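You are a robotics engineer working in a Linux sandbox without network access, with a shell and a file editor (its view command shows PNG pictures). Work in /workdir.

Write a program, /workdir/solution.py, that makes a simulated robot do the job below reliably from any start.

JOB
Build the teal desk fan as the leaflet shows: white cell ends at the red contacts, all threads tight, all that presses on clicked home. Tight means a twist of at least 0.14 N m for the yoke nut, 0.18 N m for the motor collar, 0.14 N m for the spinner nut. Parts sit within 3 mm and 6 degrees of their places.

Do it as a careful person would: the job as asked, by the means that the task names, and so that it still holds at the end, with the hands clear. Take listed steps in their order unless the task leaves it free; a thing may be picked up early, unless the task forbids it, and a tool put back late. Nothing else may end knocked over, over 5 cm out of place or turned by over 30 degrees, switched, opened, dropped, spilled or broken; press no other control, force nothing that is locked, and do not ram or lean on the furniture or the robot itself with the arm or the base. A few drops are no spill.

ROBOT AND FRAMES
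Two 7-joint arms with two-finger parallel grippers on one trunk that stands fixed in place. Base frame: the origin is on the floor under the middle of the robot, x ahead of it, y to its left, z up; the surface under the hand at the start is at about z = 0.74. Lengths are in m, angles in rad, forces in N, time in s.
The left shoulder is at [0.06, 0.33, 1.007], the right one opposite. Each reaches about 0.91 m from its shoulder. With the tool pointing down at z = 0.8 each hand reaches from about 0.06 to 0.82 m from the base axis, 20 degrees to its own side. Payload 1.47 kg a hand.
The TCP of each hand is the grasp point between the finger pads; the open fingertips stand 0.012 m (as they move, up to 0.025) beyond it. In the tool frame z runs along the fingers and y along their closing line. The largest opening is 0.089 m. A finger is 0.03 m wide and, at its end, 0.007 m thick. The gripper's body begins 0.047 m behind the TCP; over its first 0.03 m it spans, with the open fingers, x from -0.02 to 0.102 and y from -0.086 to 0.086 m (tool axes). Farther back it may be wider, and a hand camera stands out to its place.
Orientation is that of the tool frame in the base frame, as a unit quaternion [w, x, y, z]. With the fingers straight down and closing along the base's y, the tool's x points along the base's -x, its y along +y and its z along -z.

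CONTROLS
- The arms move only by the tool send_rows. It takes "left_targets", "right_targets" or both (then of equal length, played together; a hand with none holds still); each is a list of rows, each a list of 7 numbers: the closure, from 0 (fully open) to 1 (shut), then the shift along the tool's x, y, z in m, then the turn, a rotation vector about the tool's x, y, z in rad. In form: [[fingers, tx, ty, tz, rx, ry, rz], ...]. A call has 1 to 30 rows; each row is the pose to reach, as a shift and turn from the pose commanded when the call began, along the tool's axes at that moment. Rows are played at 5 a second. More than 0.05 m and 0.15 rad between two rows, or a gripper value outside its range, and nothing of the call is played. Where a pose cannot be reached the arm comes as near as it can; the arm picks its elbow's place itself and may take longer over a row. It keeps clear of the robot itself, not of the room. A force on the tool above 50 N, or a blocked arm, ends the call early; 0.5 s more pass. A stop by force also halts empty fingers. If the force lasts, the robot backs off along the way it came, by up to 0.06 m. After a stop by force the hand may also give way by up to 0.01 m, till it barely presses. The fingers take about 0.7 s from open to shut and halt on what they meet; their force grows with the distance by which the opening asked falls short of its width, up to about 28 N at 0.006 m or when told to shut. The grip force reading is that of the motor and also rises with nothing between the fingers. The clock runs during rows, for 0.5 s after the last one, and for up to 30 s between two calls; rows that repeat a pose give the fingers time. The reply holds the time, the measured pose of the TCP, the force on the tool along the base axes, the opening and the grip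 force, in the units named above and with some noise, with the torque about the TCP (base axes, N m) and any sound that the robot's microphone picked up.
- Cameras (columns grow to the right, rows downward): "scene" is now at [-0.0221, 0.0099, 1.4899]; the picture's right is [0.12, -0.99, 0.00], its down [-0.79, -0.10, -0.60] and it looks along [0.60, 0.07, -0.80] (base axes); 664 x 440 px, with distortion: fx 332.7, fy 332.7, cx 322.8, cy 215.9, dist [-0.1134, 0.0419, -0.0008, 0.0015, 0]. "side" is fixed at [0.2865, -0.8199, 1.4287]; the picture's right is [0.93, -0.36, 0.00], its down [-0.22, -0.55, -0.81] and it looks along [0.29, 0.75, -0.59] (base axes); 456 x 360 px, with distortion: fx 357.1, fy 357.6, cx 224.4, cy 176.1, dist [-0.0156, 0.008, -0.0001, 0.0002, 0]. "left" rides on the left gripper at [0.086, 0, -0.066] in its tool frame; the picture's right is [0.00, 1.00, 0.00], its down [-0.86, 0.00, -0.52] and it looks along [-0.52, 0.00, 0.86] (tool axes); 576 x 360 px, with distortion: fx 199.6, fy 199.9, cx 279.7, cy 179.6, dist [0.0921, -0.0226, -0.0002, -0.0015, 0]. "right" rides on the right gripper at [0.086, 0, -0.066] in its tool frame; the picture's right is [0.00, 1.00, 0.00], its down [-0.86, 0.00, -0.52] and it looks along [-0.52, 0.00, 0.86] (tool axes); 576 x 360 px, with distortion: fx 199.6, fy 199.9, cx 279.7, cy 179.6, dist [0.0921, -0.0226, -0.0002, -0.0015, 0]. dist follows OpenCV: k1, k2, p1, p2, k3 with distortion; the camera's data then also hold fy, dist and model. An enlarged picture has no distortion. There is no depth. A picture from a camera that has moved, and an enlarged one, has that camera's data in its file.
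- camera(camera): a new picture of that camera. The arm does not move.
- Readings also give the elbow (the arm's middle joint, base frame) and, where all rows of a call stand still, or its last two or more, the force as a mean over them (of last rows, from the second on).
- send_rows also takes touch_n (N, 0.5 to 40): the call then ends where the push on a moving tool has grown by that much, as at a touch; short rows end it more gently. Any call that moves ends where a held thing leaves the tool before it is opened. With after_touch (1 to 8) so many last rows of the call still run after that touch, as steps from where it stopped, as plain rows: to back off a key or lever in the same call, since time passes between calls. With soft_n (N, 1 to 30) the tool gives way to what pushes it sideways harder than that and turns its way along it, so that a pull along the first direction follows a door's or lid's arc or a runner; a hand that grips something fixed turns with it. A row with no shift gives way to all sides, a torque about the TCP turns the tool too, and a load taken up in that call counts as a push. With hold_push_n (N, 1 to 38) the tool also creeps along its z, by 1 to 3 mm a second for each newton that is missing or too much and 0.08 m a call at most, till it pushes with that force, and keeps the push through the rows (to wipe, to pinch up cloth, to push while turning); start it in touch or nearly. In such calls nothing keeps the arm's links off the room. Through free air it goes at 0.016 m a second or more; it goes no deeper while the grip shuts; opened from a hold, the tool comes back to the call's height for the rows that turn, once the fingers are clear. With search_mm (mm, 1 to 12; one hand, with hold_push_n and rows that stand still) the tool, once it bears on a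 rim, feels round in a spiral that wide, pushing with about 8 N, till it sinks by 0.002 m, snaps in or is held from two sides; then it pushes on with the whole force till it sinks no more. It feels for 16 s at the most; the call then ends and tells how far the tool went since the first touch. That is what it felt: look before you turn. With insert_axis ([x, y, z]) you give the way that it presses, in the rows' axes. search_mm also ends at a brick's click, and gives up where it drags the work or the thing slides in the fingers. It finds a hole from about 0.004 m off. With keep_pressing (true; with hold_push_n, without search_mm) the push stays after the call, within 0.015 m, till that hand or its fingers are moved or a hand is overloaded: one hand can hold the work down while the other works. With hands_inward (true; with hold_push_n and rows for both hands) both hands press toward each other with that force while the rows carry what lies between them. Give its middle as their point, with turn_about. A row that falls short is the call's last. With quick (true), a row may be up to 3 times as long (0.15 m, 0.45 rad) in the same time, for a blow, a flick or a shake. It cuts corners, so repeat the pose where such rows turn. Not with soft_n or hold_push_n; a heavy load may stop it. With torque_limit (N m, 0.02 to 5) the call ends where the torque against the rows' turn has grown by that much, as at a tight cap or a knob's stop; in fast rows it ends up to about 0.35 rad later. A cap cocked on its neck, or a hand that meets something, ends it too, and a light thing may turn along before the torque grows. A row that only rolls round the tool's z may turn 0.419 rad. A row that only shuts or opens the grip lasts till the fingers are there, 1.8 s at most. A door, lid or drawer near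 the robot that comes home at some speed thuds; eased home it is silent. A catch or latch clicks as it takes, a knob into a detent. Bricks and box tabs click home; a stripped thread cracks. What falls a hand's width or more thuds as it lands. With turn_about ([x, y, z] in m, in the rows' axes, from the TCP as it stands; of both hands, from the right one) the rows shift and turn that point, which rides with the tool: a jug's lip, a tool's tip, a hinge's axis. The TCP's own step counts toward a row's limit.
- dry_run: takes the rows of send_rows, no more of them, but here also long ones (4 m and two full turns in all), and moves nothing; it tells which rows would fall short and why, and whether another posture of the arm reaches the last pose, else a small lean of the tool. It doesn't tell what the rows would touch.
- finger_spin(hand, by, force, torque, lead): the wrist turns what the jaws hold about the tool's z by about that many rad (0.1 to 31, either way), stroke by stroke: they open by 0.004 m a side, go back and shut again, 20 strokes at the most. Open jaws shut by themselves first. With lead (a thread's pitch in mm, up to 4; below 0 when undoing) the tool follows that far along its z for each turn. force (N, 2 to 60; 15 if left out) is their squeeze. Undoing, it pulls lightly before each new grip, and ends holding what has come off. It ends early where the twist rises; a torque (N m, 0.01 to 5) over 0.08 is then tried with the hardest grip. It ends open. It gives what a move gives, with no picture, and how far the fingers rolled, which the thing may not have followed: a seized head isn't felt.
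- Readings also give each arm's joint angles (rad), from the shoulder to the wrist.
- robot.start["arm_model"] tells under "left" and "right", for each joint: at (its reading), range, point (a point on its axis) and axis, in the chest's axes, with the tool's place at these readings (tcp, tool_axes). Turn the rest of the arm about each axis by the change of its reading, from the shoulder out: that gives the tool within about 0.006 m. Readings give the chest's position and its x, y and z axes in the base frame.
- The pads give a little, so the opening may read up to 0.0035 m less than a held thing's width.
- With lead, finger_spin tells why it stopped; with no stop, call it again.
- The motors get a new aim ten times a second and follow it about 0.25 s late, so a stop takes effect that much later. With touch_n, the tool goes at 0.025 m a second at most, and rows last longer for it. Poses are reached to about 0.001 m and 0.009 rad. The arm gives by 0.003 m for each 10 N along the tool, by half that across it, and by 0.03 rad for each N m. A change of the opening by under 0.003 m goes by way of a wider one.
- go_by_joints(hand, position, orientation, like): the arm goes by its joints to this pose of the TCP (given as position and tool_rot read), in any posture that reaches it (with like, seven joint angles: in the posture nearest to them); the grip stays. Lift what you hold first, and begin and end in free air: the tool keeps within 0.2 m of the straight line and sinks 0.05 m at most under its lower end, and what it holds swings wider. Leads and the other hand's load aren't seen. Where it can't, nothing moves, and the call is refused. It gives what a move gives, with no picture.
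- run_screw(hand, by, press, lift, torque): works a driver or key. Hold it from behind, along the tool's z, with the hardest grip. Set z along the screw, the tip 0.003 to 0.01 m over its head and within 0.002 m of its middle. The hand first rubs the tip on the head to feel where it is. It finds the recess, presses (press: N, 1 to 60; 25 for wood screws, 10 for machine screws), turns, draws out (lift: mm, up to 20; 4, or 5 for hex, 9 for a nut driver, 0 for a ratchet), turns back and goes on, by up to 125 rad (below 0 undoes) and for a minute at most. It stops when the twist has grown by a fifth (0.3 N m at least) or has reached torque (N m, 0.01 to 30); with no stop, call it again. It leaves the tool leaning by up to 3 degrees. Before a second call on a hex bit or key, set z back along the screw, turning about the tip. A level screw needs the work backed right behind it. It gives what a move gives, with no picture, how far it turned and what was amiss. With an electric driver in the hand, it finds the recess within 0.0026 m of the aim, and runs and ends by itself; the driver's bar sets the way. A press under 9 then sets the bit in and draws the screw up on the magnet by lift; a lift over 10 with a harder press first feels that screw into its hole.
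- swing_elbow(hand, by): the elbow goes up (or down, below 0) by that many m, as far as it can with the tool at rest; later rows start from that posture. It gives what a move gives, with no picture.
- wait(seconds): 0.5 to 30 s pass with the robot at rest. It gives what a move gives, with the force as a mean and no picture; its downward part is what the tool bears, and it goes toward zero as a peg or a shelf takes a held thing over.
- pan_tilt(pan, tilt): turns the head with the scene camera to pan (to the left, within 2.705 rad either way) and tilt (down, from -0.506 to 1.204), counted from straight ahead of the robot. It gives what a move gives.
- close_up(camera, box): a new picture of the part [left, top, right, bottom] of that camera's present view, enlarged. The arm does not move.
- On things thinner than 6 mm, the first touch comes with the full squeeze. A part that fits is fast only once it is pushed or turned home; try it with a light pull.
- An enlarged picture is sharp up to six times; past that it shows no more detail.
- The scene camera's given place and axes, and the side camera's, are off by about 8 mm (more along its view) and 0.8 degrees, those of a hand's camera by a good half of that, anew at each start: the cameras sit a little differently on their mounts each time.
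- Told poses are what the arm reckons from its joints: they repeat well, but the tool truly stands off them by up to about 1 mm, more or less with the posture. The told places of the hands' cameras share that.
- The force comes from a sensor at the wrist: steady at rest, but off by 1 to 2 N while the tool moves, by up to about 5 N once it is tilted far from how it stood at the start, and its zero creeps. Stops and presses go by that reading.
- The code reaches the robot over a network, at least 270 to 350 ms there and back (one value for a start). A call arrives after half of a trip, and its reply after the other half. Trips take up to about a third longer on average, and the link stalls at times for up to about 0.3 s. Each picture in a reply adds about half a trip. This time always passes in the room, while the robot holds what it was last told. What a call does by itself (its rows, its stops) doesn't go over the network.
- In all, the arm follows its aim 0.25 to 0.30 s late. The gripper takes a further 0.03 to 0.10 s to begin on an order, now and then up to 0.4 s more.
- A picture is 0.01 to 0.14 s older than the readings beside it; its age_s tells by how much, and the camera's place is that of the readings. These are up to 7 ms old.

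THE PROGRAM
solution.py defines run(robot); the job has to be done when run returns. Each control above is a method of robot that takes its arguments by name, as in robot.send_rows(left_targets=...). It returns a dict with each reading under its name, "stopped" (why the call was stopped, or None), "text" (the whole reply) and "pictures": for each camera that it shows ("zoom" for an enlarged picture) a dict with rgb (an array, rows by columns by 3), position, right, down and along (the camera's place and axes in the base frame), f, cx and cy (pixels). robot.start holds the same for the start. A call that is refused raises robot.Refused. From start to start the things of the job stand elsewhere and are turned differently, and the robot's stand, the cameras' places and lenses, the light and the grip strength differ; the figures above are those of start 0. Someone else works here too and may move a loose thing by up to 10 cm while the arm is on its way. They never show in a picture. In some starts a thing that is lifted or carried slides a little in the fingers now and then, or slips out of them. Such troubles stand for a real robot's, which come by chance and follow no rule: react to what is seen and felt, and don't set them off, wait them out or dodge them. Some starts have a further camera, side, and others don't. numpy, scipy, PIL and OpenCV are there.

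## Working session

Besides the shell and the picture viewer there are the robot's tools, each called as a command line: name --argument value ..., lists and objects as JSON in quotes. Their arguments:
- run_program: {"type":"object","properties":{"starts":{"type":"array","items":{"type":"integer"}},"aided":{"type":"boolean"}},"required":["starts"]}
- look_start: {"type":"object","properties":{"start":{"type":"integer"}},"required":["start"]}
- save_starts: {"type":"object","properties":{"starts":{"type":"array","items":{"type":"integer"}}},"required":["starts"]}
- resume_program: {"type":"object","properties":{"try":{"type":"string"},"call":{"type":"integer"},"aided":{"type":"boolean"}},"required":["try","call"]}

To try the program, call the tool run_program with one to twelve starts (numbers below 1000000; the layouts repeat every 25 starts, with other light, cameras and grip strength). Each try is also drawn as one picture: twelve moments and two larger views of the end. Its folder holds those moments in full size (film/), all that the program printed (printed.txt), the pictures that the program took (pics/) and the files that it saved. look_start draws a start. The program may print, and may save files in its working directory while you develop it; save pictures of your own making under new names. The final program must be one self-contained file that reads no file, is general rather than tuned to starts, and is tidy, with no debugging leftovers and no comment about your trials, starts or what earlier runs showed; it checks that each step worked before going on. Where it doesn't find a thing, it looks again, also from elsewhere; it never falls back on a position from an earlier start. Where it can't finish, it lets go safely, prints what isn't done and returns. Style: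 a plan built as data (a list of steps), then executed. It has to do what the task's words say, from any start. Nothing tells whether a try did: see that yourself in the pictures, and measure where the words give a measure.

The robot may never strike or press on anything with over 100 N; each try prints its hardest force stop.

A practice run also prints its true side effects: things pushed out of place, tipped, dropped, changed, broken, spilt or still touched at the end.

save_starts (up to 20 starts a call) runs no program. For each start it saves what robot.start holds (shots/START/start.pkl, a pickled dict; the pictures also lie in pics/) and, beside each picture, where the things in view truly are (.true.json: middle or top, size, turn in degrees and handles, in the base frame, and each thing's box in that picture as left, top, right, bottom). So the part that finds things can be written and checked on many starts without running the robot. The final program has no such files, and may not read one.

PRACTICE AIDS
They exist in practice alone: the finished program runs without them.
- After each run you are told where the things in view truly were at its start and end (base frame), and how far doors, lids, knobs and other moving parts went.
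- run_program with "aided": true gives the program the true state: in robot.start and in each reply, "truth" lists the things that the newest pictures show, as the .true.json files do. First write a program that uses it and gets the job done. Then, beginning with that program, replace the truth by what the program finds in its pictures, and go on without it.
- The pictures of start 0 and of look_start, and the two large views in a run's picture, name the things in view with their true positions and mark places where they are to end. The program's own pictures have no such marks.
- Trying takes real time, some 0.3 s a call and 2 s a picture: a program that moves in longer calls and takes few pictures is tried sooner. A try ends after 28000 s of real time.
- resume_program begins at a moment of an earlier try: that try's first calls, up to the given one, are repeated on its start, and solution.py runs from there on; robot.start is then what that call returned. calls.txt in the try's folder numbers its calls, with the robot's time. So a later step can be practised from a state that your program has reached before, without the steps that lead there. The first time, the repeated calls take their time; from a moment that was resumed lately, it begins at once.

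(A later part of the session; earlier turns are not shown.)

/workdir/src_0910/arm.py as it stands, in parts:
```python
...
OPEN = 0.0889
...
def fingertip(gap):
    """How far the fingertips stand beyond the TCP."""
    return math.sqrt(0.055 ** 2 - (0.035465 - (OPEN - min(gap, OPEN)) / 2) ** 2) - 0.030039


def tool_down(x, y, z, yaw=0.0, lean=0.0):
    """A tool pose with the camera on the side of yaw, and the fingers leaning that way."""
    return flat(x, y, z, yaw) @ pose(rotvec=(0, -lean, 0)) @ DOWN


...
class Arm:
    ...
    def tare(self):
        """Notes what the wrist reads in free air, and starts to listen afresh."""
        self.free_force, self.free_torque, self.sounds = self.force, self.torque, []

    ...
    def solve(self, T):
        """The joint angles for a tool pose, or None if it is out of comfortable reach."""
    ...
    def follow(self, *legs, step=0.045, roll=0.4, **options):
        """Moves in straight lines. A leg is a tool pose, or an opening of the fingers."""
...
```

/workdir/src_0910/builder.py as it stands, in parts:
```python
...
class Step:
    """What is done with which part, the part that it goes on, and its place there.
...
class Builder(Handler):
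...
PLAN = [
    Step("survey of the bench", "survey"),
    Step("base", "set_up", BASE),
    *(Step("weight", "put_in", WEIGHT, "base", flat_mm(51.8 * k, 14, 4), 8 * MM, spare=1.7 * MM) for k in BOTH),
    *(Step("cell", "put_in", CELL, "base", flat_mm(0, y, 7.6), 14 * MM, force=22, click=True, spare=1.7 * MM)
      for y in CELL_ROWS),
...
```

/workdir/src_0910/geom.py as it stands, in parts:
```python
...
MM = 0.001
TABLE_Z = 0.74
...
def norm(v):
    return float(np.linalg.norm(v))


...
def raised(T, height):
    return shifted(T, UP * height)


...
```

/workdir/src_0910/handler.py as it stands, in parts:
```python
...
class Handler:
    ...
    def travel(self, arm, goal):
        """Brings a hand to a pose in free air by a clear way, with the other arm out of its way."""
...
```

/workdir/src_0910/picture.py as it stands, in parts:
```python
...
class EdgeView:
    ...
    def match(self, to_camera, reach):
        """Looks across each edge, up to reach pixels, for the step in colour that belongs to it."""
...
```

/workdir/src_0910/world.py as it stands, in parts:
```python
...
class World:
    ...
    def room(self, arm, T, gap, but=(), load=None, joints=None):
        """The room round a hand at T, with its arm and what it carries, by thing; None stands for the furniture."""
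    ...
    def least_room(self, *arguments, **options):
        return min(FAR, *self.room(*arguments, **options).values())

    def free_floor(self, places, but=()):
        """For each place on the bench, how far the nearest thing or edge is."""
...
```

```bash
cd /workdir; cat src/eyes.py; grep -n -E "shut|TROUBLE" runs/034_start119/log.txt | cut -c1-200 | head -80
```

```text
# --------------------------------------------------------------------------
# Looking: the survey of the bench, close looks, and the hand cameras' mounts
# --------------------------------------------------------------------------

LIKELY = 0.55
AGREED = 0.5
CONVINCING = 1.3
MOUNT_SPREAD = (5 * MM, 5 * MM, 8 * MM, 0.012, 0.012, 0.012)


def plausibility(sight):
    """Where it fits about as well either way, a part is taken to stand upright."""
    return sight.score - 0.05 * toppled(sight.pose)


class Cone:
    """What a camera sees within some pixels of its picture; without these, everything."""

    def __init__(self, picture=None, pixels=None):
        self.eye, self.walls = np.zeros(3), np.zeros((0, 3))
        if picture:
            hull = cv2.convexHull(pixels)[:, 0]
            rays = np.c_[(hull - picture.centre) / picture.f, np.ones(len(hull))] @ picture.camera[:3, :3].T
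            self.eye, self.walls = picture.camera[:3, 3], np.cross(rays, np.roll(rays, -1, 0))

    def within(self, places, rise=0.0):
        return places[np.all((places + UP * rise - self.eye) @ self.walls.T > 0, 1)]


class Eyes:
    def __init__(self, robot, world):
        self.robot, self.world = robot, world
        self.scene = Camera(robot, "scene")
        self.survey_view, self.landmarks, self.noted = None, [], None

    def find_bench(self):
        """Finds the leaflet and, by it, the bench."""
        self.robot.pan_tilt(pan=0.0, tilt=0.9)
        picture = self.scene.photo()
        start = search(LEAFLET, picture, grid((0.85, 0, TABLE_Z), 0.25, 0.01), yaws=(-0.05, 0, 0.05), keep=1)[0]
        self.world.leaflet.pose = fit(LEAFLET, [picture], start, on_level(LEAFLET), 0.02).pose
        picture.screen(LEAFLET, self.world.leaflet.pose)
        places = grid(apply(self.world.leaflet.pose, (-0.22, 0, 0)), 0.1, 0.01)
        start = search(BENCH, picture, places, yaws=(-0.02, 0, 0.02), keep=1)[0]
        self.world.bench = fit(BENCH, [picture], start, on_level(BENCH), 0.02).pose

    def check_leaflet(self):
        """Measures the leaflet's place anew, with what has been learnt about the scene camera."""
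        leaflet = self.world.leaflet
        picture = self.scene.photo(bounds(LEAFLET, leaflet.pose, 0.03))
        sight = fit(LEAFLET, [picture], leaflet.pose, on_level(LEAFLET), 0.02)
        sight = fit(LEAFLET, [picture], sight.pose, on_level(LEAFLET), 0.012)
        trace("leaflet", "", sight.agreement, sight.values * 1000, sight, picture, LEAFLET)
        if sight.agreement > AGREED - 0.05:
            leaflet.pose, leaflet.doubt = sight.pose, 3 * MM

    def overview(self):
        """The whole bench as the scene camera shows it."""
        corners = [[(x + i, y + k, z) for i in (0, 0.42) for k in (0, 0.42) for z in (0, 0.03)]
                   for x in (-0.42, -0.02) for y in (-0.6, -0.21, 0.18)]
        tiles = [self.scene.enlarge(apply(self.world.bench, tile)) for tile in corners]
        return Picture(mosaic(tiles), self.scene.correction, self.scene.cast)

    def survey(self):
        """Looks over the whole bench for all parts."""
        picture = self.overview()
        self.survey_view = picture.view()
        for part in self.world.parts.values():
            part.pose = None
        self.sort_out(picture, list(self.world.parts.values()))
        for part in self.world.standing([self.world.leaflet]):
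            part.pixel, part.doubt = picture.project(part.middle), 0.012

    def changes(self):
        """Cones round what looks different to the scene camera than at the last call."""
        picture = self.scene.photo()
        before, self.noted = self.noted, np.sqrt(picture.smooth + 10).astype(np.float16)
        change = np.linalg.norm(np.float32(self.noted - (self.noted if before is None else before)), axis=2)
        changed = cv2.dilate(np.uint8(change > max(0.7, 8 * np.median(change))), np.ones((7, 7)))
        outlines = cv2.findContours(changed, cv2.RETR_EXTERNAL, cv2.CHAIN_APPROX_SIMPLE)[0]
        trace("CHANGES", float(np.median(change)) * 10, [(*cv2.boundingRect(o), cv2.contourArea(o)) for o in outlines], picture, change)
        return tuple(Cone(picture, outline) for outline in outlines if cv2.contourArea(outline) > 80)

    def candidates(self, part, picture, places):
        """What could be a lost part that lies any way on the mat, best first."""
        view = picture.view()
        for other in self.world.standing():
            view.screen(other.shape, other.pose)
        sights = [sight for rest in rests(part.shape) for sight in sightings(part.shape, view, places, rest, 3)]
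        return sorted(sights, key=lambda sight: -plausibility(sight))

    def on_mat(self, part, pictures, centre, radius, cone):
        """Looks in two pictures for a lost part on the mat; tells whether both show it in the same place."""
        places = cone.within(grid((*centre[:2], TABLE_Z), radius, 1.5 * coarseness(part.shape)), part.shape.middle[2])
        for sight in self.candidates(part, pictures[0], places)[:3] if len(places) else ():
            trace("on mat", part.name, sight.score, sight.agreement, apply(sight.pose, part.shape.middle), tilt_of(sight.pose), sight, pictures[0], part.shape)
            if sight.score > LIKELY + 0.05 and sight.agreement > AGREED - 0.05 and not part.ruled_out(sight.pose):
                part.pose, part.doubt, part.unsure = sight.pose, 2 * MM, True
                other = self.spot(part, pictures[1], 6 * MM)
                if other.score > LIKELY + 0.05 and norm(apply(other.pose, part.shape.middle) - part.middle) < 2.5 * MM:
                    return True
                part.pose = None
        return False

    def on_things(self, part, pictures, centre, radius, cone):
        """Looks in two pictures for a lost part that rests on other things; tells whether they show it."""
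        shape, views = part.shape, [picture.view(cluttered=True) for picture in pictures]
        for other, view in itertools.product(self.world.standing(), views):
            view.screen(other.shape, other.pose)
        tolerance = max(shape.radius / 8, 2 * MM)
        places = cone.within(self.world.nooks(shape, grid((*centre[:2], TABLE_Z), radius, 1.5 * tolerance), 1.5 * tolerance))

        def possible(T):
            return not part.ruled_out(T) and self.world.possible(shape, T)

        for sight in search_freely(shape, views, places, tolerance, possible)[:1]:
            trace("on things", part.name, sight.score, sight.agreement, sight.share, apply(sight.pose, shape.middle), tilt_of(sight.pose), sight, views[0], shape)
            if sight.score + sight.agreement > CONVINCING - 0.05 * part.searches:
                part.pose, part.doubt, part.aslant, part.fallen = sight.pose, MM, True, True
        return part.pose is not None

    def sort_out(self, picture, wanted):
        """Gives the wanted parts the likeliest of what the picture shows, the large ones first."""
        picture.screen(LEAFLET, self.world.leaflet.pose)
        large = [part for part in wanted if part.shape.radius > 0.05 or part.shape in (CELL, RACK)]
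        for group in [[part] for part in large] + [[part for part in wanted if part not in large]]:
            seen = {shape: sightings(shape, picture, self.world.places(1.5 * coarseness(shape)), keep=2 + 4 * (len(group) > 1))
                    for shape in {part.shape for part in group}}
            while group:
                rated = [(score(part.shape, picture, sight), part, sight) for part in group for sight in seen[part.shape]]
                value, part, sight = max(rated, key=lambda item: item[0], default=(0, None, None))
                if value < (0.42 if part and part.shape in (CELL, RACK) else LIKELY):
                    break
                part.pose = sight.pose
                picture.screen(part.shape, part.pose)
                group = [other for other in group if other is not part]
                trace("seen", part.name, value, sight, picture, part.shape)
        for part in wanted:
            if part.shape is CELL and part.pose is not None and self.world.on_rack(part.pose):
                ray = picture.camera[:3, 3] - part.middle
                part.pose, part.aslant = shifted(part.pose, ray * RACK_FLOOR / ray[2]), True

    def settle(self, part, T, doubt=0.0):
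        """Notes a well measured pose, and corrects by it what only the scene camera has seen."""
        moved = part.pose is None or norm(T[:2, 3] - part.pose[:2, 3]) > 2 * part.doubt + 5 * MM
        part.pose, part.doubt = T, doubt
        pixel, part.pixel = part.pixel, None
        if pixel is None or moved:
            return
        self.landmarks.append((pixel, part.middle))
        pixels, points = (np.array(x) for x in zip(*self.landmarks))
        view = self.survey_view

        def misses(x):
            seen = view.pixels(apply(inv(view.told @ nudge(x)), points))
            return np.r_[(seen - pixels).ravel() / 1.5, x / (0.008, 0.008, 0.012, 0.014, 0.014, 0.014)]

        self.scene.correction = nudge(least_squares(misses, np.zeros(6), loss="soft_l1", x_scale=0.01).x)
        view.camera = view.told @ self.scene.correction
        for other in self.world.standing():
            if other.pixel is not None:
                ray = view.camera[:3, :3] @ np.r_[(other.pixel - view.centre) / view.f, 1]
                middle = view.camera[:3, 3] + ray * (other.middle[2] - view.camera[2, 3]) / ray[2]
                other.pose = shifted(other.pose, middle - other.middle)
                other.doubt = min(other.doubt, 2 * MM + 0.02 * np.linalg.norm(points - middle, axis=1).min())

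    def among_others(self, part, picture):
        """The picture, with the well known things near a part noted in it."""
        view = picture.view(cluttered=part.aslant)
        for other in self.world.standing([part]):
            if other.doubt < 5 * MM and other.shape is not RACK and norm(other.middle - part.middle) < 0.25:
                view.screen(other.shape, other.pose)
        return view

    def spot(self, part, picture, radius, any_way=False):
        """Finds a loose part within radius of where it is thought to lie."""
        def rating(sight):
            return plausibility(sight) + 0.2 * sight.agreement + 0.06 * sight.pose[:3, 2] @ part.pose[:3, 2]

        view, shape = self.among_others(part, picture), part.shape
        centre = np.r_[part.middle[:2], TABLE_Z]
        places = grid(centre, radius, 1.5 * coarseness(shape))
        ways = [shifted(part.pose, -centre)] + rests(shape) * any_way
        poses = [T for rest in ways for T in search(shape, view, places, rest, keep=2 + 2 * (radius > 0.04))]
        sight = max((polish(shape, view, T) for T in poses), key=rating)
        if (180, 0) in TOPPLED.get(shape, ()) and (any_way or toppled(sight.pose)):
            other = polish(shape, view, end_for_end(shape, sight.pose, view.camera[:3, 3]))
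            sight = max(sight, other, key=lambda end: rating(end) + hollowness(shape, view, end.pose))
        trace("spot", part.name, sight.score, sight, view, shape)
        return sight

    def locate(self, part, picture, start=None):
        """Fits a fitted part's place on its level, where the other parts of the fan may hide it."""
        view, shape, start = picture.view(), part.shape, part.pose if start is None else start
        for other in self.world.fan():
            if other is not part:
                view.screen(other.shape, other.pose)
        sight = fit_widely(shape, view, start, on_level(shape, 2 * MM, 0.025))
        if sight.agreement < AGREED:
            wider = fit_widely(shape, view, start, on_level(shape, 4 * MM, 0.07))
            sight = max(sight, fit_widely(shape, view, wider.pose, on_level(shape, MM, 0.01)), key=lambda one: one.agreement)
        if sight.doubt[5] > 0.008:
            sight.pose[:3, :3] = start[:3, :3]
        trace("locate", part.name, sight.agreement, sight.share, twist(inv(part.pose) @ sight.pose) * 1000, sight.doubt[5] * 1000, sight, view, shape)
        return sight

    def find_fan(self):
        """Finds the fan with the scene camera."""
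        shell = self.world.parts["shell"]
        part = shell if shell.fitted else self.world.parts["base"]
        picture, centre = self.overview(), np.r_[part.middle[:2], TABLE_Z]
        for other in self.world.loose():
            picture.screen(other.shape, other.pose)
        places = grid(centre, 0.12, 1.5 * coarseness(part.shape))
        poses = search(part.shape, picture, places, shifted(part.pose, -centre), np.linspace(-0.6, 0.6, 9), 4)
        sight = max((polish(part.shape, picture, T) for T in poses), key=lambda result: result.score)
        trace("fan", part.name, sight.score, twist(inv(part.pose) @ sight.pose) * 1000, sight, picture, part.shape)
        if sight.score > 0.4:
            self.world.move_fan(part, sight.pose)

    def triangulate(self, part, pictures):
        """Fits the height and slant of a part, too, from pictures taken at different places."""
        views, shape = [self.among_others(part, picture) for picture in pictures], part.shape
        frame = part.pose @ pose(shape.middle)
        ray = views[0].camera[:3, 3] - part.middle
        starts = [shifted(frame @ pose(rotvec=(0, pitch, 0)) @ pose(-shape.middle), ray / ray[2] * rise)
                  for pitch in (-0.2, 0, 0.2) for rise in (-6 * MM, 0, 6 * MM)]
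        sight = max((fit_freely(shape, views, T, 3 * MM) for T in starts), key=lambda result: result.agreement)
        trace("triangulate", part.name, sight.agreement, sight.pose[:3, 3] * 1000, tilt_of(sight.pose), sight, views[0], shape)
        return sight

    def glance(self, picture, parts, radius=0.0):
        """Improves the places of those of the parts that a picture shows well."""
        for part in parts:
            in_view = picture.shows(picture.project(bounds(part.shape, part.pose))).all()
            if in_view and picture.grain(part.middle) < 1.3 * MM:
                sight = self.spot(part, picture, max(radius, 1.5 * part.doubt + 4 * MM))
                if sight.score > 0.7 and sight.share > 0.8:
                    self.settle(part, sight.pose, 1.5 * MM)

    def gauge(self, part, picture):
        """Where a part seems to be, at whatever height, to a camera whose mount is not yet known."""
        sight = self.spot(part, picture, 0.04)
        for rises in (range(-20, 21, 4), (-2, 0, 2)):
            ray = picture.camera[:3, 3] - apply(sight.pose, part.shape.middle)
            poses = (shifted(sight.pose, ray / ray[2] * rise * MM) for rise in rises)
            sight = max((polish(part.shape, picture, T) for T in poses), key=lambda result: result.score)
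        trace("gauge", part.name, sight.score, sight.agreement, sight.pose[:3, 3] * 1000)
        return sight

    def calibrate(self, arm, part, pictures):
        """Works out how a hand's camera sits from pictures of one part taken from several sides."""
        sights = [self.gauge(part, picture) for picture in pictures]
        views = [(picture, sight) for picture, sight in zip(pictures, sights) if sight.score > LIKELY]
        if len(views) < 3:
            part.lose()
            raise Trouble(f"the {arm.side} hand's camera does not show the {part.name}")
        start = raised(views[0][1].pose, TABLE_Z - views[0][1].pose[2, 3])
        marks = bounds(part.shape, np.eye(4))
        spread = np.array([*on_level(part.shape), *MOUNT_SPREAD])

        def placing(x):
            return [inv(picture.told @ nudge(x[6:])) @ start @ nudge(x[:6]) for picture, _ in views]

        def misses(x):
            return np.concatenate([x] + [(picture.pixels(apply(place, marks)) - picture.project(apply(sight.pose, marks))).ravel() / 3
                                         for (picture, sight), place in zip(views, placing(x * spread))])

        rough = least_squares(misses, np.zeros(12), loss="soft_l1").x * spread
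        pictures = [picture for picture, _ in views]
        sight_line = np.mean([apply(place, part.shape.middle) for place in placing(rough)], 0)
        guesses = [rough + np.r_[np.zeros(6), sight_line / norm(sight_line) * depth * MM, 0, 0, 0] for depth in range(-4, 5, 2)]
        for _ in range(2):
            results = [(adjust(part.shape, pictures, lambda x: placing(guess + x), spread, 2.5 * MM), guess) for guess in guesses]
            result, guess = max(results, key=lambda item: item[0].agreement)
            agreement, values = result.agreement, guess + result.values
            guesses = [values]
        trace("calibrate", arm.side, agreement, values[6:] * 1000)
        if agreement < AGREED + 0.05:
            part.lose()
            raise Trouble(f"the pictures of the {part.name} do not agree with each other")
        arm.camera.correction, arm.calibrated = nudge(values[6:]), True
        self.settle(part, start @ nudge(values[:6]))
54:[36 87s] shut base 72.90 73.30 [ 0.2 -0.3  0. ] None 
63:[53 112s] shut weight2 64.00 64.00 [0.1 0.2 0.1] None 
79:[76 142s] shut weight1 64.00 64.00 [0.3 0.1 0.2] None 
96:[100 172s] shut cell1 18.50 18.40 [ 0.3  0.1 -0.2] None 
121:[131 212s] shut cell2 18.50 18.40 [0.2 0.  0. ] None 
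142:[157 248s] shut board 50.20 49.70 [ 0.1 -0.1 -0.1] None 
157:[178 282s] shut shell 7.60 8.00 [0.3 0.2 0.1] None 
171:[199 316s] shut knob2 20.10 20.00 [-0.1 -0.2  0.5] None 
195:[230 356s] shut knob1 20.10 20.00 [ 0.  -0.5 -0.1] None 
215:[253 391s] shut yoke 7.90 8.00 [-0.3  0.3  0.2] None 
220:[268 417s] shut yoke 7.90 8.00 [0.  0.  0.2] None 
277:[332 500s] TROUBLE the yoke does not go home  
285:[347 525s] shut yoke 7.90 8.00 [0.1 0.2 0. ] None 
304:[372 559s] shut nut 30.00 30.00 [ 0.1  0.1 -0.5] None 
353:[449 734s] shut drum 38.00 38.00 [-0.4 -0.5  0.5] None 
371:[473 772s] shut clip2 30.70 31.00 [-0.5  0.3  0.1] None 
386:[495 802s] shut clip1 30.70 31.00 [-0.2  0.1 -0.6] None 
401:[515 830s] shut motor 11.90 22.00 [-0.1  0.5  2.8] None 
402:[516 832s] TROUBLE the fingers did not get the motor  
408:[524 846s] shut motor 11.90 22.00 [-0.5  0.6  3. ] None 
409:[525 849s] TROUBLE the fingers did not get the motor  
415:[533 864s] shut motor 28.10 28.00 [-0.2  0.1 -0.6] None 
420:[547 886s] shut motor 11.90 22.00 [-0.8  0.5  3.8] None 
421:[548 889s] TROUBLE the fingers did not get the motor  
427:[556 903s] shut motor 11.90 22.00 [-0.6  0.3  3.9] None 
428:[557 906s] TROUBLE the fingers did not get the motor  
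434:[565 920s] shut motor 11.90 22.00 [-0.4  0.2  3.3] None 
435:[566 923s] TROUBLE the fingers did not get the motor  
441:[574 937s] shut motor 11.90 22.00 [-0.4  0.1  3.8] None 
442:[575 940s] TROUBLE the fingers did not get the motor  
448:[583 955s] shut motor 28.10 28.00 [ 0.1  0.  -0.3] None 
453:[596 976s] shut motor 11.90 22.00 [-0.6  0.1  4.7] None 
454:[597 978s] TROUBLE the fingers did not get the motor  
460:[605 993s] shut motor 22.10 22.00 [ 0.1  0.1 -0.2] None 
461:[607 996s] TROUBLE the motor has slipped out of the fingers  
470:[620 1021s] shut motor 22.10 22.00 [ 0.1 -0.2 -0.2] None 
486:[644 1058s] shut collar 45.20 46.30 [ 0.2  0.2 -0.2] None 
509:[681 1154s] shut impeller 26.10 26.00 [-0.4 -0.6  1. ] None 
526:[705 1190s] shut spinner 0.00 22.40 [-0.1  0.5  3.4] None 
527:[706 1192s] TROUBLE the fingers did not get the spinner  
533:[714 1207s] shut spinner 0.00 22.40 [0.2 0.3 2.7] None 
534:[715 1210s] TROUBLE the fingers did not get the spinner  
540:[723 1223s] shut spinner 0.00 22.40 [-0.3 -0.4  3.8] None 
541:[724 1226s] TROUBLE the fingers did not get the spinner  
549:[735 1245s] shut spinner 20.80 22.40 [ 0.1  0.1 -0.1] None 
554:[748 1265s] shut spinner 22.10 22.40 [ 0.2 -0.3 -0.2] None 
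624:[822 1445s] shut grille 41.90 42.20 [-0.6 -0.2  0.7] None 
640:[844 1479s] shut cap 0.00 38.00 [ 0.6 -0.3 -0.1] stopped in row 1 (right hand): the force on the tool passed its limit at 50 N (the readings are from after the stop); the commanded pose is now the
641:[845 1481s] TROUBLE the fingers did not get the cap  
647:[853 1493s] shut cap 0.00 38.00 [-0.2 -2.3  5.5] None 
648:[854 1496s] TROUBLE the fingers did not get the cap  
654:[862 1510s] shut cap 0.00 38.00 [-2.1  0.3  6.2] None 
655:[863 1512s] TROUBLE the fingers did not get the cap  
661:[871 1524s] shut cap 0.00 38.00 [ 0.  -1.2  4.4] None 
662:[872 1527s] TROUBLE the fingers did not get the cap  
668:[880 1540s] shut cap 0.00 38.00 [ 0.  -0.3  4.5] None 
669:[881 1542s] TROUBLE the fingers did not get the cap  
675:[889 1555s] shut cap 0.00 38.00 [ 1.  -0.8  4. ] None 
676:[890 1557s] TROUBLE the fingers did not get the cap  
682:[898 1570s] shut cap 0.00 38.00 [0.6 1.1 4.4] None 
683:[899 1574s] TROUBLE the fingers did not get the cap  
689:[907 1586s] shut cap 0.00 38.00 [ 1.2 -0.6  4.9] None 
690:[908 1588s] TROUBLE the fingers did not get the cap  
696:[916 1602s] shut cap 0.00 38.00 [-0.2 -0.5  5.4] None 
697:[917 1604s] TROUBLE the fingers did not get the cap  
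703:[925 1617s] shut cap 0.00 38.00 [-0.1 -1.2  5.7] None 
704:[926 1620s] TROUBLE the fingers did not get the cap  
```

```bash
cd /workdir; grep -n -A3 -E "^(MOTOR|SPINNER|CAP|GRILLE|KNOB|NUT|COLLAR|IMPELLER|CLIP|YOKE|SHELL|RACK|CELL|LEAFLET) ?=" src/parts.py | cut -c1-220; sed -n 395,412p runs/034_start119/log.txt | cut -c1-220; cat dev/build.py
```

```text
25:CELL = Shape(
26-    360,
27-    Solid(disc(18.5), -32.3, 24.5, "purple", top=0.5, foot=1.0, frame=ALONG_X),
28-    Solid(disc(18.5), 24.5, 31.6, "light", foot=0.5, fillet=0.2, frame=ALONG_X),
--
38:SHELL = Shape(
39-    360,
40-    Solid(oblong(136.6, 126.2, corner=5.7), 0, 27.25, "teal", side=0.5, fillet=2.0),
41-    *(Solid(disc(8.75, 22 * k, -42), 27.25, 27.3, "dark", top=3.0, side=0, foot=0) for k in BOTH),
--
46:KNOB = Shape(0, Solid(disc(20.4), 0, 13.7, "light", side=0.4, fillet=0.8))
47-
48:YOKE = Shape(
49-    180,
50-    Solid(oblong(144, 26), 0, 5.6, "light", [oblong(18.8, 18.8)], side=0.3),
51-    *(Solid(oblong(8, 26, 76 * k), 0, 94.3, "light", top=0.2) for k in BOTH),
--
55:NUT = Shape(0, Solid(disc(30.2), 4, 16.2, "dark", [disc(8.65)], side=0.4),
56-            Solid(disc(18), 0, 4, None, [disc(10.6)], **FAINT))
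57-
58-DRUM = Shape(
--
68:CLIP = Shape(180, Solid(oblong(12.8, 31), 0, 5.8, "dark", top=0.6, side=0.6, foot=1.0),
69-             Solid(oblong(11.45, 30.3), 5.8, 14, "dark", side=0.6, foot=0))
70-
71:MOTOR = Shape(
72-    180,
73-    Solid(disc(28.1, flats=22), 0, 21.7, "light", mirror=True, side=0.3, foot=0.2, fillet=0.2),
74-    Solid(disc(11.9), 21.7, 27, "orange", side=0.7, foot=0.7),
--
77:COLLAR = Shape(0, Solid(disc(46.3), 12, 15, "light", [disc(14.8)], side=0, foot=0),
78-               Solid(disc(46.3), 0, 12, "light", [disc(39.1)], top=0, side=0.3))
79-
80-BLADE = np.array([(10.6, -7.8, 0.2), (23.4, -14.1, 0.2), (37.7, -18.5, 0.2), (54.1, -17.6, 0.2),
--
82:IMPELLER = Shape(
83-    72,
84-    Solid(disc(26), 0, 19, "grey", [disc(6.6)], side=0.3, foot=0),
85-    *(Sheet(apply(flat_mm(degrees=72 * k), BLADE), "grey", 0.4) for k in range(5)))
--
87:SPINNER = Shape(0, Solid(disc(22.4), 0, 10, "orange", top=0.4, side=0.4),
88-                Solid(disc(19.9), 10, 12.7, "orange", top=0.7, side=0, foot=0))
89-
90:GRILLE = Shape(
91-    0,
92-    Solid(disc(136.7), 0, 21.9, "light", [disc(125.2)], side=0.5),
93-    Solid(disc(86.5), 19, 21.9, "light", [disc(82.1)], **FAINT),
--
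96:CAP = Shape(0, Solid(disc(38.3), 6, 13.2, "light", mirror=True, side=0.3, foot=0.2, fillet=0.8),
97-            Solid(disc(30), 0, 6, top=0, side=0.01, foot=0.01, fillet=0.6))
98-
99-RACK_FLOOR = 6.2 * MM
100:RACK = Shape(
101-    180,
102-    Solid(oblong(71.5, 63.3), 0, 6.2, "dark", side=0.5, foot=0.5),
103-    *(Solid(oblong(6, 3, 26 * k, y), 6.2, 15, "dark", **FAINT) for k in BOTH for y in (-28, -6, 6, 28)))
--
105:LEAFLET = Shape(360, Solid(oblong(305, 510, 152.5), -3, 0, "light", side=0, foot=0,
106-                           frame=pose(rotvec=(0, -math.radians(55), 0))))
107-
108-BENCH = Shape(180, Solid(oblong(845, 1222), -1, 0, "mat", side=0, foot=0))
[507 816s] CHECKPOINT 15 call 507 real 1117 
[507 816s] === STEP 15 motor 
[509 819s] CHANGES 1.06 [(656, 401, 8, 10, 49.0), (631, 389, 20, 12, 136.0), (620, 386, 10, 8, 63.0), (304, 262, 9, 11, 77.5), (363, 247, 16, 32, 352.0), (413, 185, 9, 9, 63.0), (359, 177, 18, 14, 203.5), (538, 176, 9, 8
[511 822s] spot motor 0.91 #113
[511 822s] spot collar 0.91 #114
[513 825s] last look motor 0.78 1.00 [-0.28  0.26  0.    0.    0.    4.37] #115
[515 830s] shut motor 11.90 22.00 [-0.1  0.5  2.8] None 
[516 832s] TROUBLE the fingers did not get the motor  
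[518 835s] CHANGES 1.03 [(639, 437, 7, 4, 18.0), (198, 421, 7, 7, 36.0), (630, 388, 34, 24, 286.5), (525, 339, 14, 9, 101.0), (471, 339, 31, 15, 265.0), (408, 183, 16, 20, 219.0), (195, 170, 7, 7, 36.0), (174, 166, 7, 7,
[520 837s] spot motor 0.92 #116
[520 837s] spot motor 0.92 #117
[522 841s] last look motor 0.82 1.00 [0.18 0.07 0.   0.   0.   6.78] #118
[522 841s] spot motor 0.88 #119
[524 846s] shut motor 11.90 22.00 [-0.5  0.6  3. ] None 
[525 849s] TROUBLE the fingers did not get the motor  
[527 851s] CHANGES 1.04 [(470, 437, 8, 4, 21.0), (638, 434, 8, 7, 40.5), (616, 386, 7, 7, 36.0), (471, 339, 32, 16, 272.5), (525, 338, 14, 10, 112.0), (114, 303, 7, 7, 36.0), (413, 184, 10, 14, 96.5), (171, 176, 7, 7, 36
[529 855s] spot motor 0.92 #120
[529 855s] spot motor 0.93 #121
import sys,re,ast
# build.py [resume=path] [until=N] [extra=file] | final
FILES=('geom','shape','parts','picture','detect','arm','world','eyes','grips','handler','builder')
src=''.join(open(f'/workdir/src/{f}.py').read() for f in FILES)
if sys.argv[1:]==['final']:
    lines=src.split('\n'); drop=set()
    for node in ast.walk(ast.parse(src)):
        if isinstance(node,ast.Expr) and isinstance(node.value,ast.Call) and getattr(node.value.func,'id','')=='trace':
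            drop|=set(range(node.lineno-1,node.end_lineno))
    src='\n'.join(l for i,l in enumerate(lines) if i not in drop)
    src=re.sub(r'\n{4,}','\n\n\n',src)
    assert 'trace' not in src and 'CONFIG' not in src
else:
    cfg={k:(int(v) if v.isdigit() else v) for k,v in (a.split('=') for a in sys.argv[1:])}
    if 'resume' in cfg: cfg['resume']='/workdir/runs/'+cfg['resume']
    src+=open('/workdir/dev/hooks.py').read().replace('__CONFIG__',repr(cfg))
    if 'extra' in cfg: src+=open('/workdir/dev/'+cfg['extra']).read()
compile(src,'solution.py','exec')
open('/workdir/solution.py','w').write(src)
```

```bash
cd /workdir; grep -n -A12 -E "^(#|\[)? ?(514|515|516) " runs/034_start119/replies.txt | cut -c1-260 | head -70; head -c 600 runs/034_start119/replies.txt
```

```text
[1] go_by_joints {'hand': 'left', 'position': [0.27, 0.33, 1.22], 'orientation': [0.0, 1.0, 0.0, 0.0], 'like': [-0.0, -0.7128124303157353, 0.0, 1.8865960373074224, -0.0, 1.967809046598106, -0.0]} []
clock: 3.6
left_position: [0.2699, 0.3298, 1.2202]
left_tool_rot: [0.0, 1.0, 0.001, 0.0]
left_wrist_force: [-0.4, -0.3, 0.0]
left_wrist_torque: [0.05, -0.07, 0.0]
left_finger_gap: 0.0888
left_grip_force: 0.1
left_joint angles: [0.005, -0.712, -0.002, 1.885, -0.002, 1.969, 0.005]
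left_elbow: [-0.0923, 0.331, 1.2631]
right_position: [0.4151, -0.3353, 1.0567]
right_tool_rot: [-0.001, 0.0, 1.0, 0.0]
ri
```

```bash
cd /workdir; python - <<'E'
import re
t=open('runs/034_start119/replies.txt').read()
blocks=re.split(r'\n(?=\[\d+\] )',t)
for b in blocks:
    n=int(re.match(r'\[(\d+)\]',b).group(1))
    if n in (514,515,516,532,533,604,605,704,705,747,748,843,844,852,853):
        L=b.split('\n')
        print(L[0][:60], [l for l in L if re.match(r'right_(position|wrist_force|finger_gap|grip_force)',l)])
E
grep -E "height|calibrate" runs/034_start119/log.txt | cut -c1-100 | head -50; ls runs/034_start119
```

```text
[514] send_rows {'touch_n': 7} [(1, [0.5726, 0.0, 0.0, 0.044 ['right_position: [0.6367, -0.2865, 0.7827]', 'right_wrist_force: [-0.2, 0.3, -0.4]', 'right_finger_gap: 0.038', 'right_grip_force: 0.1']
[515] send_rows {} [(1, [1.0, 0.0, 0.0, 0.0, 0.0, 0.0, 0.0]) ['right_position: [0.6377, -0.2865, 0.7845]', 'right_wrist_force: [-0.1, 0.5, 2.8]', 'right_finger_gap: 0.0119', 'right_grip_force: 21.4']
[516] send_rows {} [(4, [0.0, 0.0, 0.0, -0.0712, 0.0, 0.0, - ['right_position: [0.6363, -0.2865, 0.8534]', 'right_wrist_force: [-0.2, 0.2, -0.5]', 'right_finger_gap: 0.0884', 'right_grip_force: 0.1']
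[532] send_rows {'touch_n': 7} [(2, [0.5051, 0.0, -0.0, 0.05 ['right_position: [0.6371, -0.288, 0.7687]', 'right_wrist_force: [0.2, 0.2, -0.7]', 'right_finger_gap: 0.0446', 'right_grip_force: 0.1']
[533] send_rows {} [(1, [1.0, 0.0, 0.0, 0.0, 0.0, 0.0, 0.0]) ['right_position: [0.6369, -0.288, 0.7686]', 'right_wrist_force: [-0.2, 0.1, -0.6]', 'right_finger_gap: 0.0281', 'right_grip_force: 20.8']
[604] send_rows {'touch_n': 7} [(1, [0.5726, 0.0, -0.0, 0.04 ['right_position: [0.5521, -0.4049, 0.7825]', 'right_wrist_force: [0.2, 0.1, -0.3]', 'right_finger_gap: 0.038', 'right_grip_force: 0.1']
[605] send_rows {} [(1, [1.0, 0.0, 0.0, 0.0, 0.0, 0.0, 0.0]) ['right_position: [0.5519, -0.4047, 0.7823]', 'right_wrist_force: [0.1, 0.1, -0.2]', 'right_finger_gap: 0.0221', 'right_grip_force: 21.0']
[704] send_rows {'touch_n': 7} [(1, [0.5681, -0.0, 0.0, 0.01 ['right_position: [0.8494, -0.3559, 0.772]', 'right_wrist_force: [0.3, 0.3, 0.0]', 'right_finger_gap: 0.0389', 'right_grip_force: 0.1']
[705] send_rows {} [(1, [1.0, 0.0, 0.0, 0.0, 0.0, 0.0, 0.0]) ['right_position: [0.8503, -0.3563, 0.775]', 'right_wrist_force: [-0.1, 0.5, 3.4]', 'right_finger_gap: 0.0', 'right_grip_force: 15.3']
[747] send_rows {'touch_n': 7} [(1, [0.5681, 0.0, 0.0, 0.018 ['right_position: [0.574, -0.3462, 0.7673]', 'right_wrist_force: [0.2, -0.2, -0.3]', 'right_finger_gap: 0.0383', 'right_grip_force: 0.1']
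[748] send_rows {} [(1, [1.0, 0.0, 0.0, 0.0, 0.0, 0.0, 0.0]) ['right_position: [0.5739, -0.3462, 0.7673]', 'right_wrist_force: [0.2, -0.3, -0.2]', 'right_finger_gap: 0.0221', 'right_grip_force: 21.2']
[843] send_rows {'touch_n': 7} [(1, [0.3926, -0.0, 0.0, 0.01 ['right_position: [0.6326, -0.2231, 0.7717]', 'right_wrist_force: [0.2, -0.2, -0.3]', 'right_finger_gap: 0.0541', 'right_grip_force: 0.0']
[844] send_rows {} [(1, [1.0, 0.0, 0.0, 0.0, 0.0, 0.0, 0.0]) ['right_position: [0.6342, -0.2232, 0.776]', 'right_wrist_force: [0.6, -0.3, -0.1]', 'right_finger_gap: 0.0', 'right_grip_force: 15.3']
[852] send_rows {'touch_n': 7} [(1, [0.3926, 0.0, -0.0, 0.01 ['right_position: [0.6339, -0.2157, 0.7723]', 'right_wrist_force: [0.2, -0.3, -0.4]', 'right_finger_gap: 0.0541', 'right_grip_force: 0.1']
[853] send_rows {} [(1, [1.0, 0.0, 0.0, 0.0, 0.0, 0.0, 0.0]) ['right_position: [0.6351, -0.2169, 0.7758]', 'right_wrist_force: [-0.2, -2.3, 5.5]', 'right_finger_gap: 0.0', 'right_grip_force: 15.5']
[19 46s] calibrate right 0.77 [-2.81  2.47  1.77 -2.49  6.68 -4.6 ] 
[29 70s] calibrate left 0.75 [ 3.48  0.5  -4.87 -5.16  7.81  1.82] 
[64 126s] height 1.08 
[88 156s] height 0.26 
[119 195s] height 0.97 
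[145 230s] height 2.58 
[166 262s] height 1.69 
[187 299s] height 1.26 
[218 339s] height -0.02 
[241 371s] height -0.45 
[277 430s] height 3.19 
[286 441s] height 6.26 
[295 453s] height 8.54 
[304 464s] height 7.00 
[313 476s] height 8.39 
[322 487s] height 8.28 
[331 499s] height 6.92 
[360 542s] height 0.87 
[391 582s] height 9.30 
[461 755s] height 0.58 
[483 785s] height 0.83 
[503 812s] height 1.50 
[632 1041s] height 0.95 
[654 1076s] height 7.97 
[693 1172s] height 0.28 
[760 1282s] height 6.30 
[832 1461s] height -0.07 
calls.txt
ck_0.pkl
ck_1.pkl
ck_10.pkl
ck_11.pkl
ck_12.pkl
ck_13.pkl
ck_14.pkl
ck_15.pkl
ck_16.pkl
ck_17.pkl
ck_18.pkl
ck_19.pkl
ck_2.pkl
ck_20.pkl
ck_21.pkl
ck_3.pkl
ck_4.pkl
ck_5.pkl
ck_6.pkl
ck_7.pkl
ck_8.pkl
ck_9.pkl
ck_99.pkl
film
film.png
fits
log.txt
pics
printed.txt
replies.txt
solution.py
```

```bash
cd /workdir/dev; cat hooks.py; cat x_pop.py
```

```text
# ---- development only ----
import os, pickle, time, json, traceback
np.set_printoptions(precision=2, suppress=True, linewidth=200)
DEV = dict(calls=0, clock=0.0, n=0, t0=time.time())
CONFIG = __CONFIG__
LOG = open('log.txt', 'w')


def trace(*a):
    pic = next((x for x in a if isinstance(x, Picture)), None)
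    sight = next((x for x in a if isinstance(x, Fit)), None)
    shape = next((x for x in a if isinstance(x, Shape)), None)
    tag = ''
    if a[0] == 'SWUNG' and np.abs(a[1] - a[2]).max() < 0.25:
        return
    if a[0] == 'VIEWS':
        DEV['n'] += 1
        tag = f"#{DEV['n']}"
        os.makedirs('fits', exist_ok=True)
        for k, p in enumerate(a[-1]):
            cv2.imwrite(f"fits/{DEV['n']:03d}_views_{a[1]}_{k}.jpg", p.rgb[..., ::-1].astype(np.uint8))
        Saver(open(f"fits/{DEV['n']:03d}_views.pkl", 'wb')).dump(
            (DEV['builder'].world, a[1:5], [dict(rgb=p.rgb.astype(np.uint8), told=p.told, camera=p.camera, f=p.f, centre=p.centre, cast=p.cast,
                                                 fingers=inv(p.screens[0][1])) for p in a[-1]]))
        a = a[:-2]
    if a[0] == 'CHANGES':
        if any(x[-1] > 80 for x in a[2]) and any(p.pose is None for p in DEV['builder'].world.parts.values()):
            DEV['n'] += 1
            tag = f"#{DEV['n']}"
            os.makedirs('fits', exist_ok=True)
            im = pic.rgb[..., ::-1].astype(np.uint8).copy()
            im[a[-1] > 0.7, 2] = 255
            cv2.imwrite(f"fits/{DEV['n']:03d}_changes.jpg", im)
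        a = a[:-1]
    if pic is not None and sight is not None and a[0] != 'seen':
        DEV['n'] += 1
        tag = f"#{DEV['n']}"
        os.makedirs('fits', exist_ok=True)
        im = cv2.resize(pic.rgb[..., ::-1].astype(np.uint8), None, fx=1.5, fy=1.5, interpolation=cv2.INTER_CUBIC)
        view = sight.views[0]
        to_camera = inv(pic.camera) @ sight.pose
        if len(view.points):
            good = (np.abs(view.misses(to_camera)) < 1.5 * max(1, 0.25 * MM / view.grain)) & (view.weight > 0)
            for p, ok in zip(pic.pixels(apply(to_camera, view.points)), good):
                q = ((p + 0.5) * 1.5 - 0.5) * 16
                cv2.circle(im, (int(q[0]), int(q[1])), 12, (0, 255, 255) if ok else (255, 0, 255), -1, cv2.LINE_AA, 4)
        cv2.putText(im, f'{tag} {a[0]} {a[1]}', (4, 16), 0, 0.55, (0, 255, 255), 1)
        cv2.imwrite(f"fits/{DEV['n']:03d}_{a[0]}_{a[1]}.jpg", im, [1, 92])
        names = {v: k for k, v in globals().items() if isinstance(v, Shape)}
        pickle.dump(dict(rgb=pic.rgb.astype(np.uint8), told=pic.told, camera=pic.camera, f=pic.f, centre=pic.centre, cast=pic.cast,
                         pose=sight.pose, shape=names.get(shape), call=DEV['calls'],
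                         screens=[(next((n for s, n in names.items() if s.solids is solids), None), inv(b)) for solids, b in pic.screens],
                         arms=[(x.pose, x.gap) for x in DEV['builder'].arms]),
                    open(f"fits/{DEV['n']:03d}.pkl", 'wb'))
    words = [f'{x:.2f}' if isinstance(x, float) else str(x) for x in a if not isinstance(x, (Picture, Fit, Shape))]
    LOG.write(f"[{DEV['calls']} {DEV['clock']:.0f}s] {' '.join(words)} {tag}\n")
    LOG.flush()


class Counted:
    def __init__(self, robot):
        self.robot, self.Refused = robot, robot.Refused
        self.start = robot.start

    def __getattr__(self, name):
        def call(**kw):
            DEV['calls'] += 1
            if DEV['calls'] > 1400 or time.time() - DEV['t0'] > 3300:
                raise KeyboardInterrupt('too long')
            reply = getattr(self.robot, name)(**kw)
            DEV['clock'] = reply.get('clock', DEV['clock'])
            DEV['reply'] = reply
            with open('replies.txt', 'a') as f:
                f.write(f"[{DEV['calls']}] {name} {({k: v for k, v in kw.items() if 'targets' not in k})} {[(len(v), np.round(v[-1], 4).tolist()) for k, v in kw.items() if 'targets' in k]}\n{reply['text']}\n")
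            if reply.get('truth'):
                DEV['truth'] = reply['truth']
            return reply
        return call


class Saver(pickle.Pickler):
    def persistent_id(self, x):
        if isinstance(x, Counted):
            return 'robot'
        if isinstance(x, Shape):
            return next(k for k, v in globals().items() if v is x)
        if isinstance(x, Step):
            return str(PLAN.index(x))
        if isinstance(x, type) and globals().get(x.__name__) is x:
            return x.__name__
        return None


class Loader(pickle.Unpickler):
    def persistent_load(self, k):
        return DEV['robot'] if k == 'robot' else PLAN[int(k)] if k.isdigit() else globals()[k]


def checkpoint(builder, number):
    view = builder.eyes.survey_view
    if view is not None:
        view.rgb = view.smooth = view.taken = None
        view.clues, view.screens = {}, []
    Saver(open(f'ck_{number}.pkl', 'wb')).dump((builder.__dict__, number, DEV['calls']))
    trace('CHECKPOINT', number, 'call', DEV['calls'], 'real', round(time.time() - DEV['t0']))


_init, _carry_out, _clear = Builder.__init__, Builder.carry_out, Builder.clear_hands


def dev_init(builder, robot):
    _init(builder, robot)
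    DEV['builder'], DEV['first'] = builder, 0
    if CONFIG.get('resume'):
        state, DEV['first'], DEV['calls'] = Loader(open(CONFIG['resume'], 'rb')).load()
        builder.__dict__.update(state)
        builder.__dict__.setdefault('balked', [])
        DEV['first'] = CONFIG.get('first', DEV['first'])


def dev_carry_out(builder, step):
    number = PLAN.index(step)
    if number < DEV['first']:
        return True
    checkpoint(builder, number)
    if number >= CONFIG.get('until', 99):
        return False
    trace('=== STEP', number, step.title)
    return _carry_out(builder, step)


Builder.__init__, Builder.carry_out = dev_init, dev_carry_out
_run = run


def run(robot):
    DEV['robot'] = Counted(robot)
    if CONFIG.get('resume'):
        DEV['robot'].start = pickle.load(open('/workdir/shots/0/start.pkl', 'rb'))
    try:
        _run(DEV['robot'])
    except BaseException:
        print(traceback.format_exc()[-1200:])
    checkpoint(DEV['builder'], 99)
    print('calls', DEV['calls'], 'real', round(time.time() - DEV['t0']), 'cpu', round(time.process_time()))


# release without a click (development only)
START = int(os.getcwd().split('start')[-1])
UNCLICKED = {112: (21,), 113: (21,), 114: (9, 14, 20, 21), 115: (6, 7, 20, 21)}.get(START, ())
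_put_in = Builder.put_in


def unclicked_put_in(builder, step):
    if PLAN.index(step) not in UNCLICKED:
        return _put_in(builder, step)
    for arm, T, goal in builder.offers(step):
        for _ in range(20):
            height = (arm.pose - goal)[2, 3]
            if height < 1.6 * MM or arm.push > step.force:
                break
            arm.follow(raised(arm.aim, -0.7 * MM))
        if height < SEATED:
            trace('INJECTED RELEASE', height * 1000, arm.sounds)
            if not arm.clicked:
                arm.sounds.append('pop')
            return builder.finish(arm, step, T)


Builder.put_in = unclicked_put_in
```

```bash
cd /workdir/dev; cat > x_touch.py <<'E'


# measure the height at which the fingertips meet the bench (development only)
def touch_test(builder, step):
    world = builder.world
    places = world.places(0.02)
    free = world.free_floor(places)
    for arm in builder.arms:
        used = []
        for want in ((0.42, 0.05), (0.45, 0.35), (0.68, 0.12), (0.68, 0.35)):
            want = np.array([want[0], want[1] * arm.sign, TABLE_Z])
            for k in np.argsort(np.linalg.norm(places - want, axis=1) + 10 * (free < 0.045))[:60]:
                p = places[k]
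                Ts = [tool_down(p[0], p[1], TABLE_Z + fingertip(0.02), math.atan2(*(p - arm.shoulder)[1::-1]) + t) for t in (0, 1.5, -1.5)]
                T = next((T for T in Ts if arm.solve(T) is not None and arm.solve(raised(T, 0.06)) is not None
                          and all(d > 0.01 for thing, d in world.room(arm, T, 0.02).items() if thing)
                          and world.least_room(arm, raised(T, 0.06), OPEN) > 0.01), None)
                if T is not None and all(norm(p - q) > 0.08 for q in used):
                    break
            else:
                continue
            used.append(p)
            try:
                builder.travel(arm, raised(T, 0.06))
            except Trouble as t:
                continue
            arm.follow(0.02, raised(T, 5 * MM))
            arm.tare()
            arm.follow(raised(T, -5 * MM), touch_n=3, step=1.5 * MM)
            out = [((arm.pose - T)[2, 3] * 1000, arm.push)]
            for _ in range(3):
                arm.follow(raised(arm.aim, -0.8 * MM))
                out.append(((arm.pose - T)[2, 3] * 1000, arm.push))
            print(arm.side, np.round(p[:2], 2), ' '.join(f'{z:.1f}/{f:.1f}' for z, f in out))
            arm.follow(raised(T, 0.06))
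    builder.done.add(step)


Builder.touch_test = touch_test
PLAN[1:] = [Step("touch", "touch_test")]
E
python build.py extra=x_touch.py
```

```text
(no output)
```

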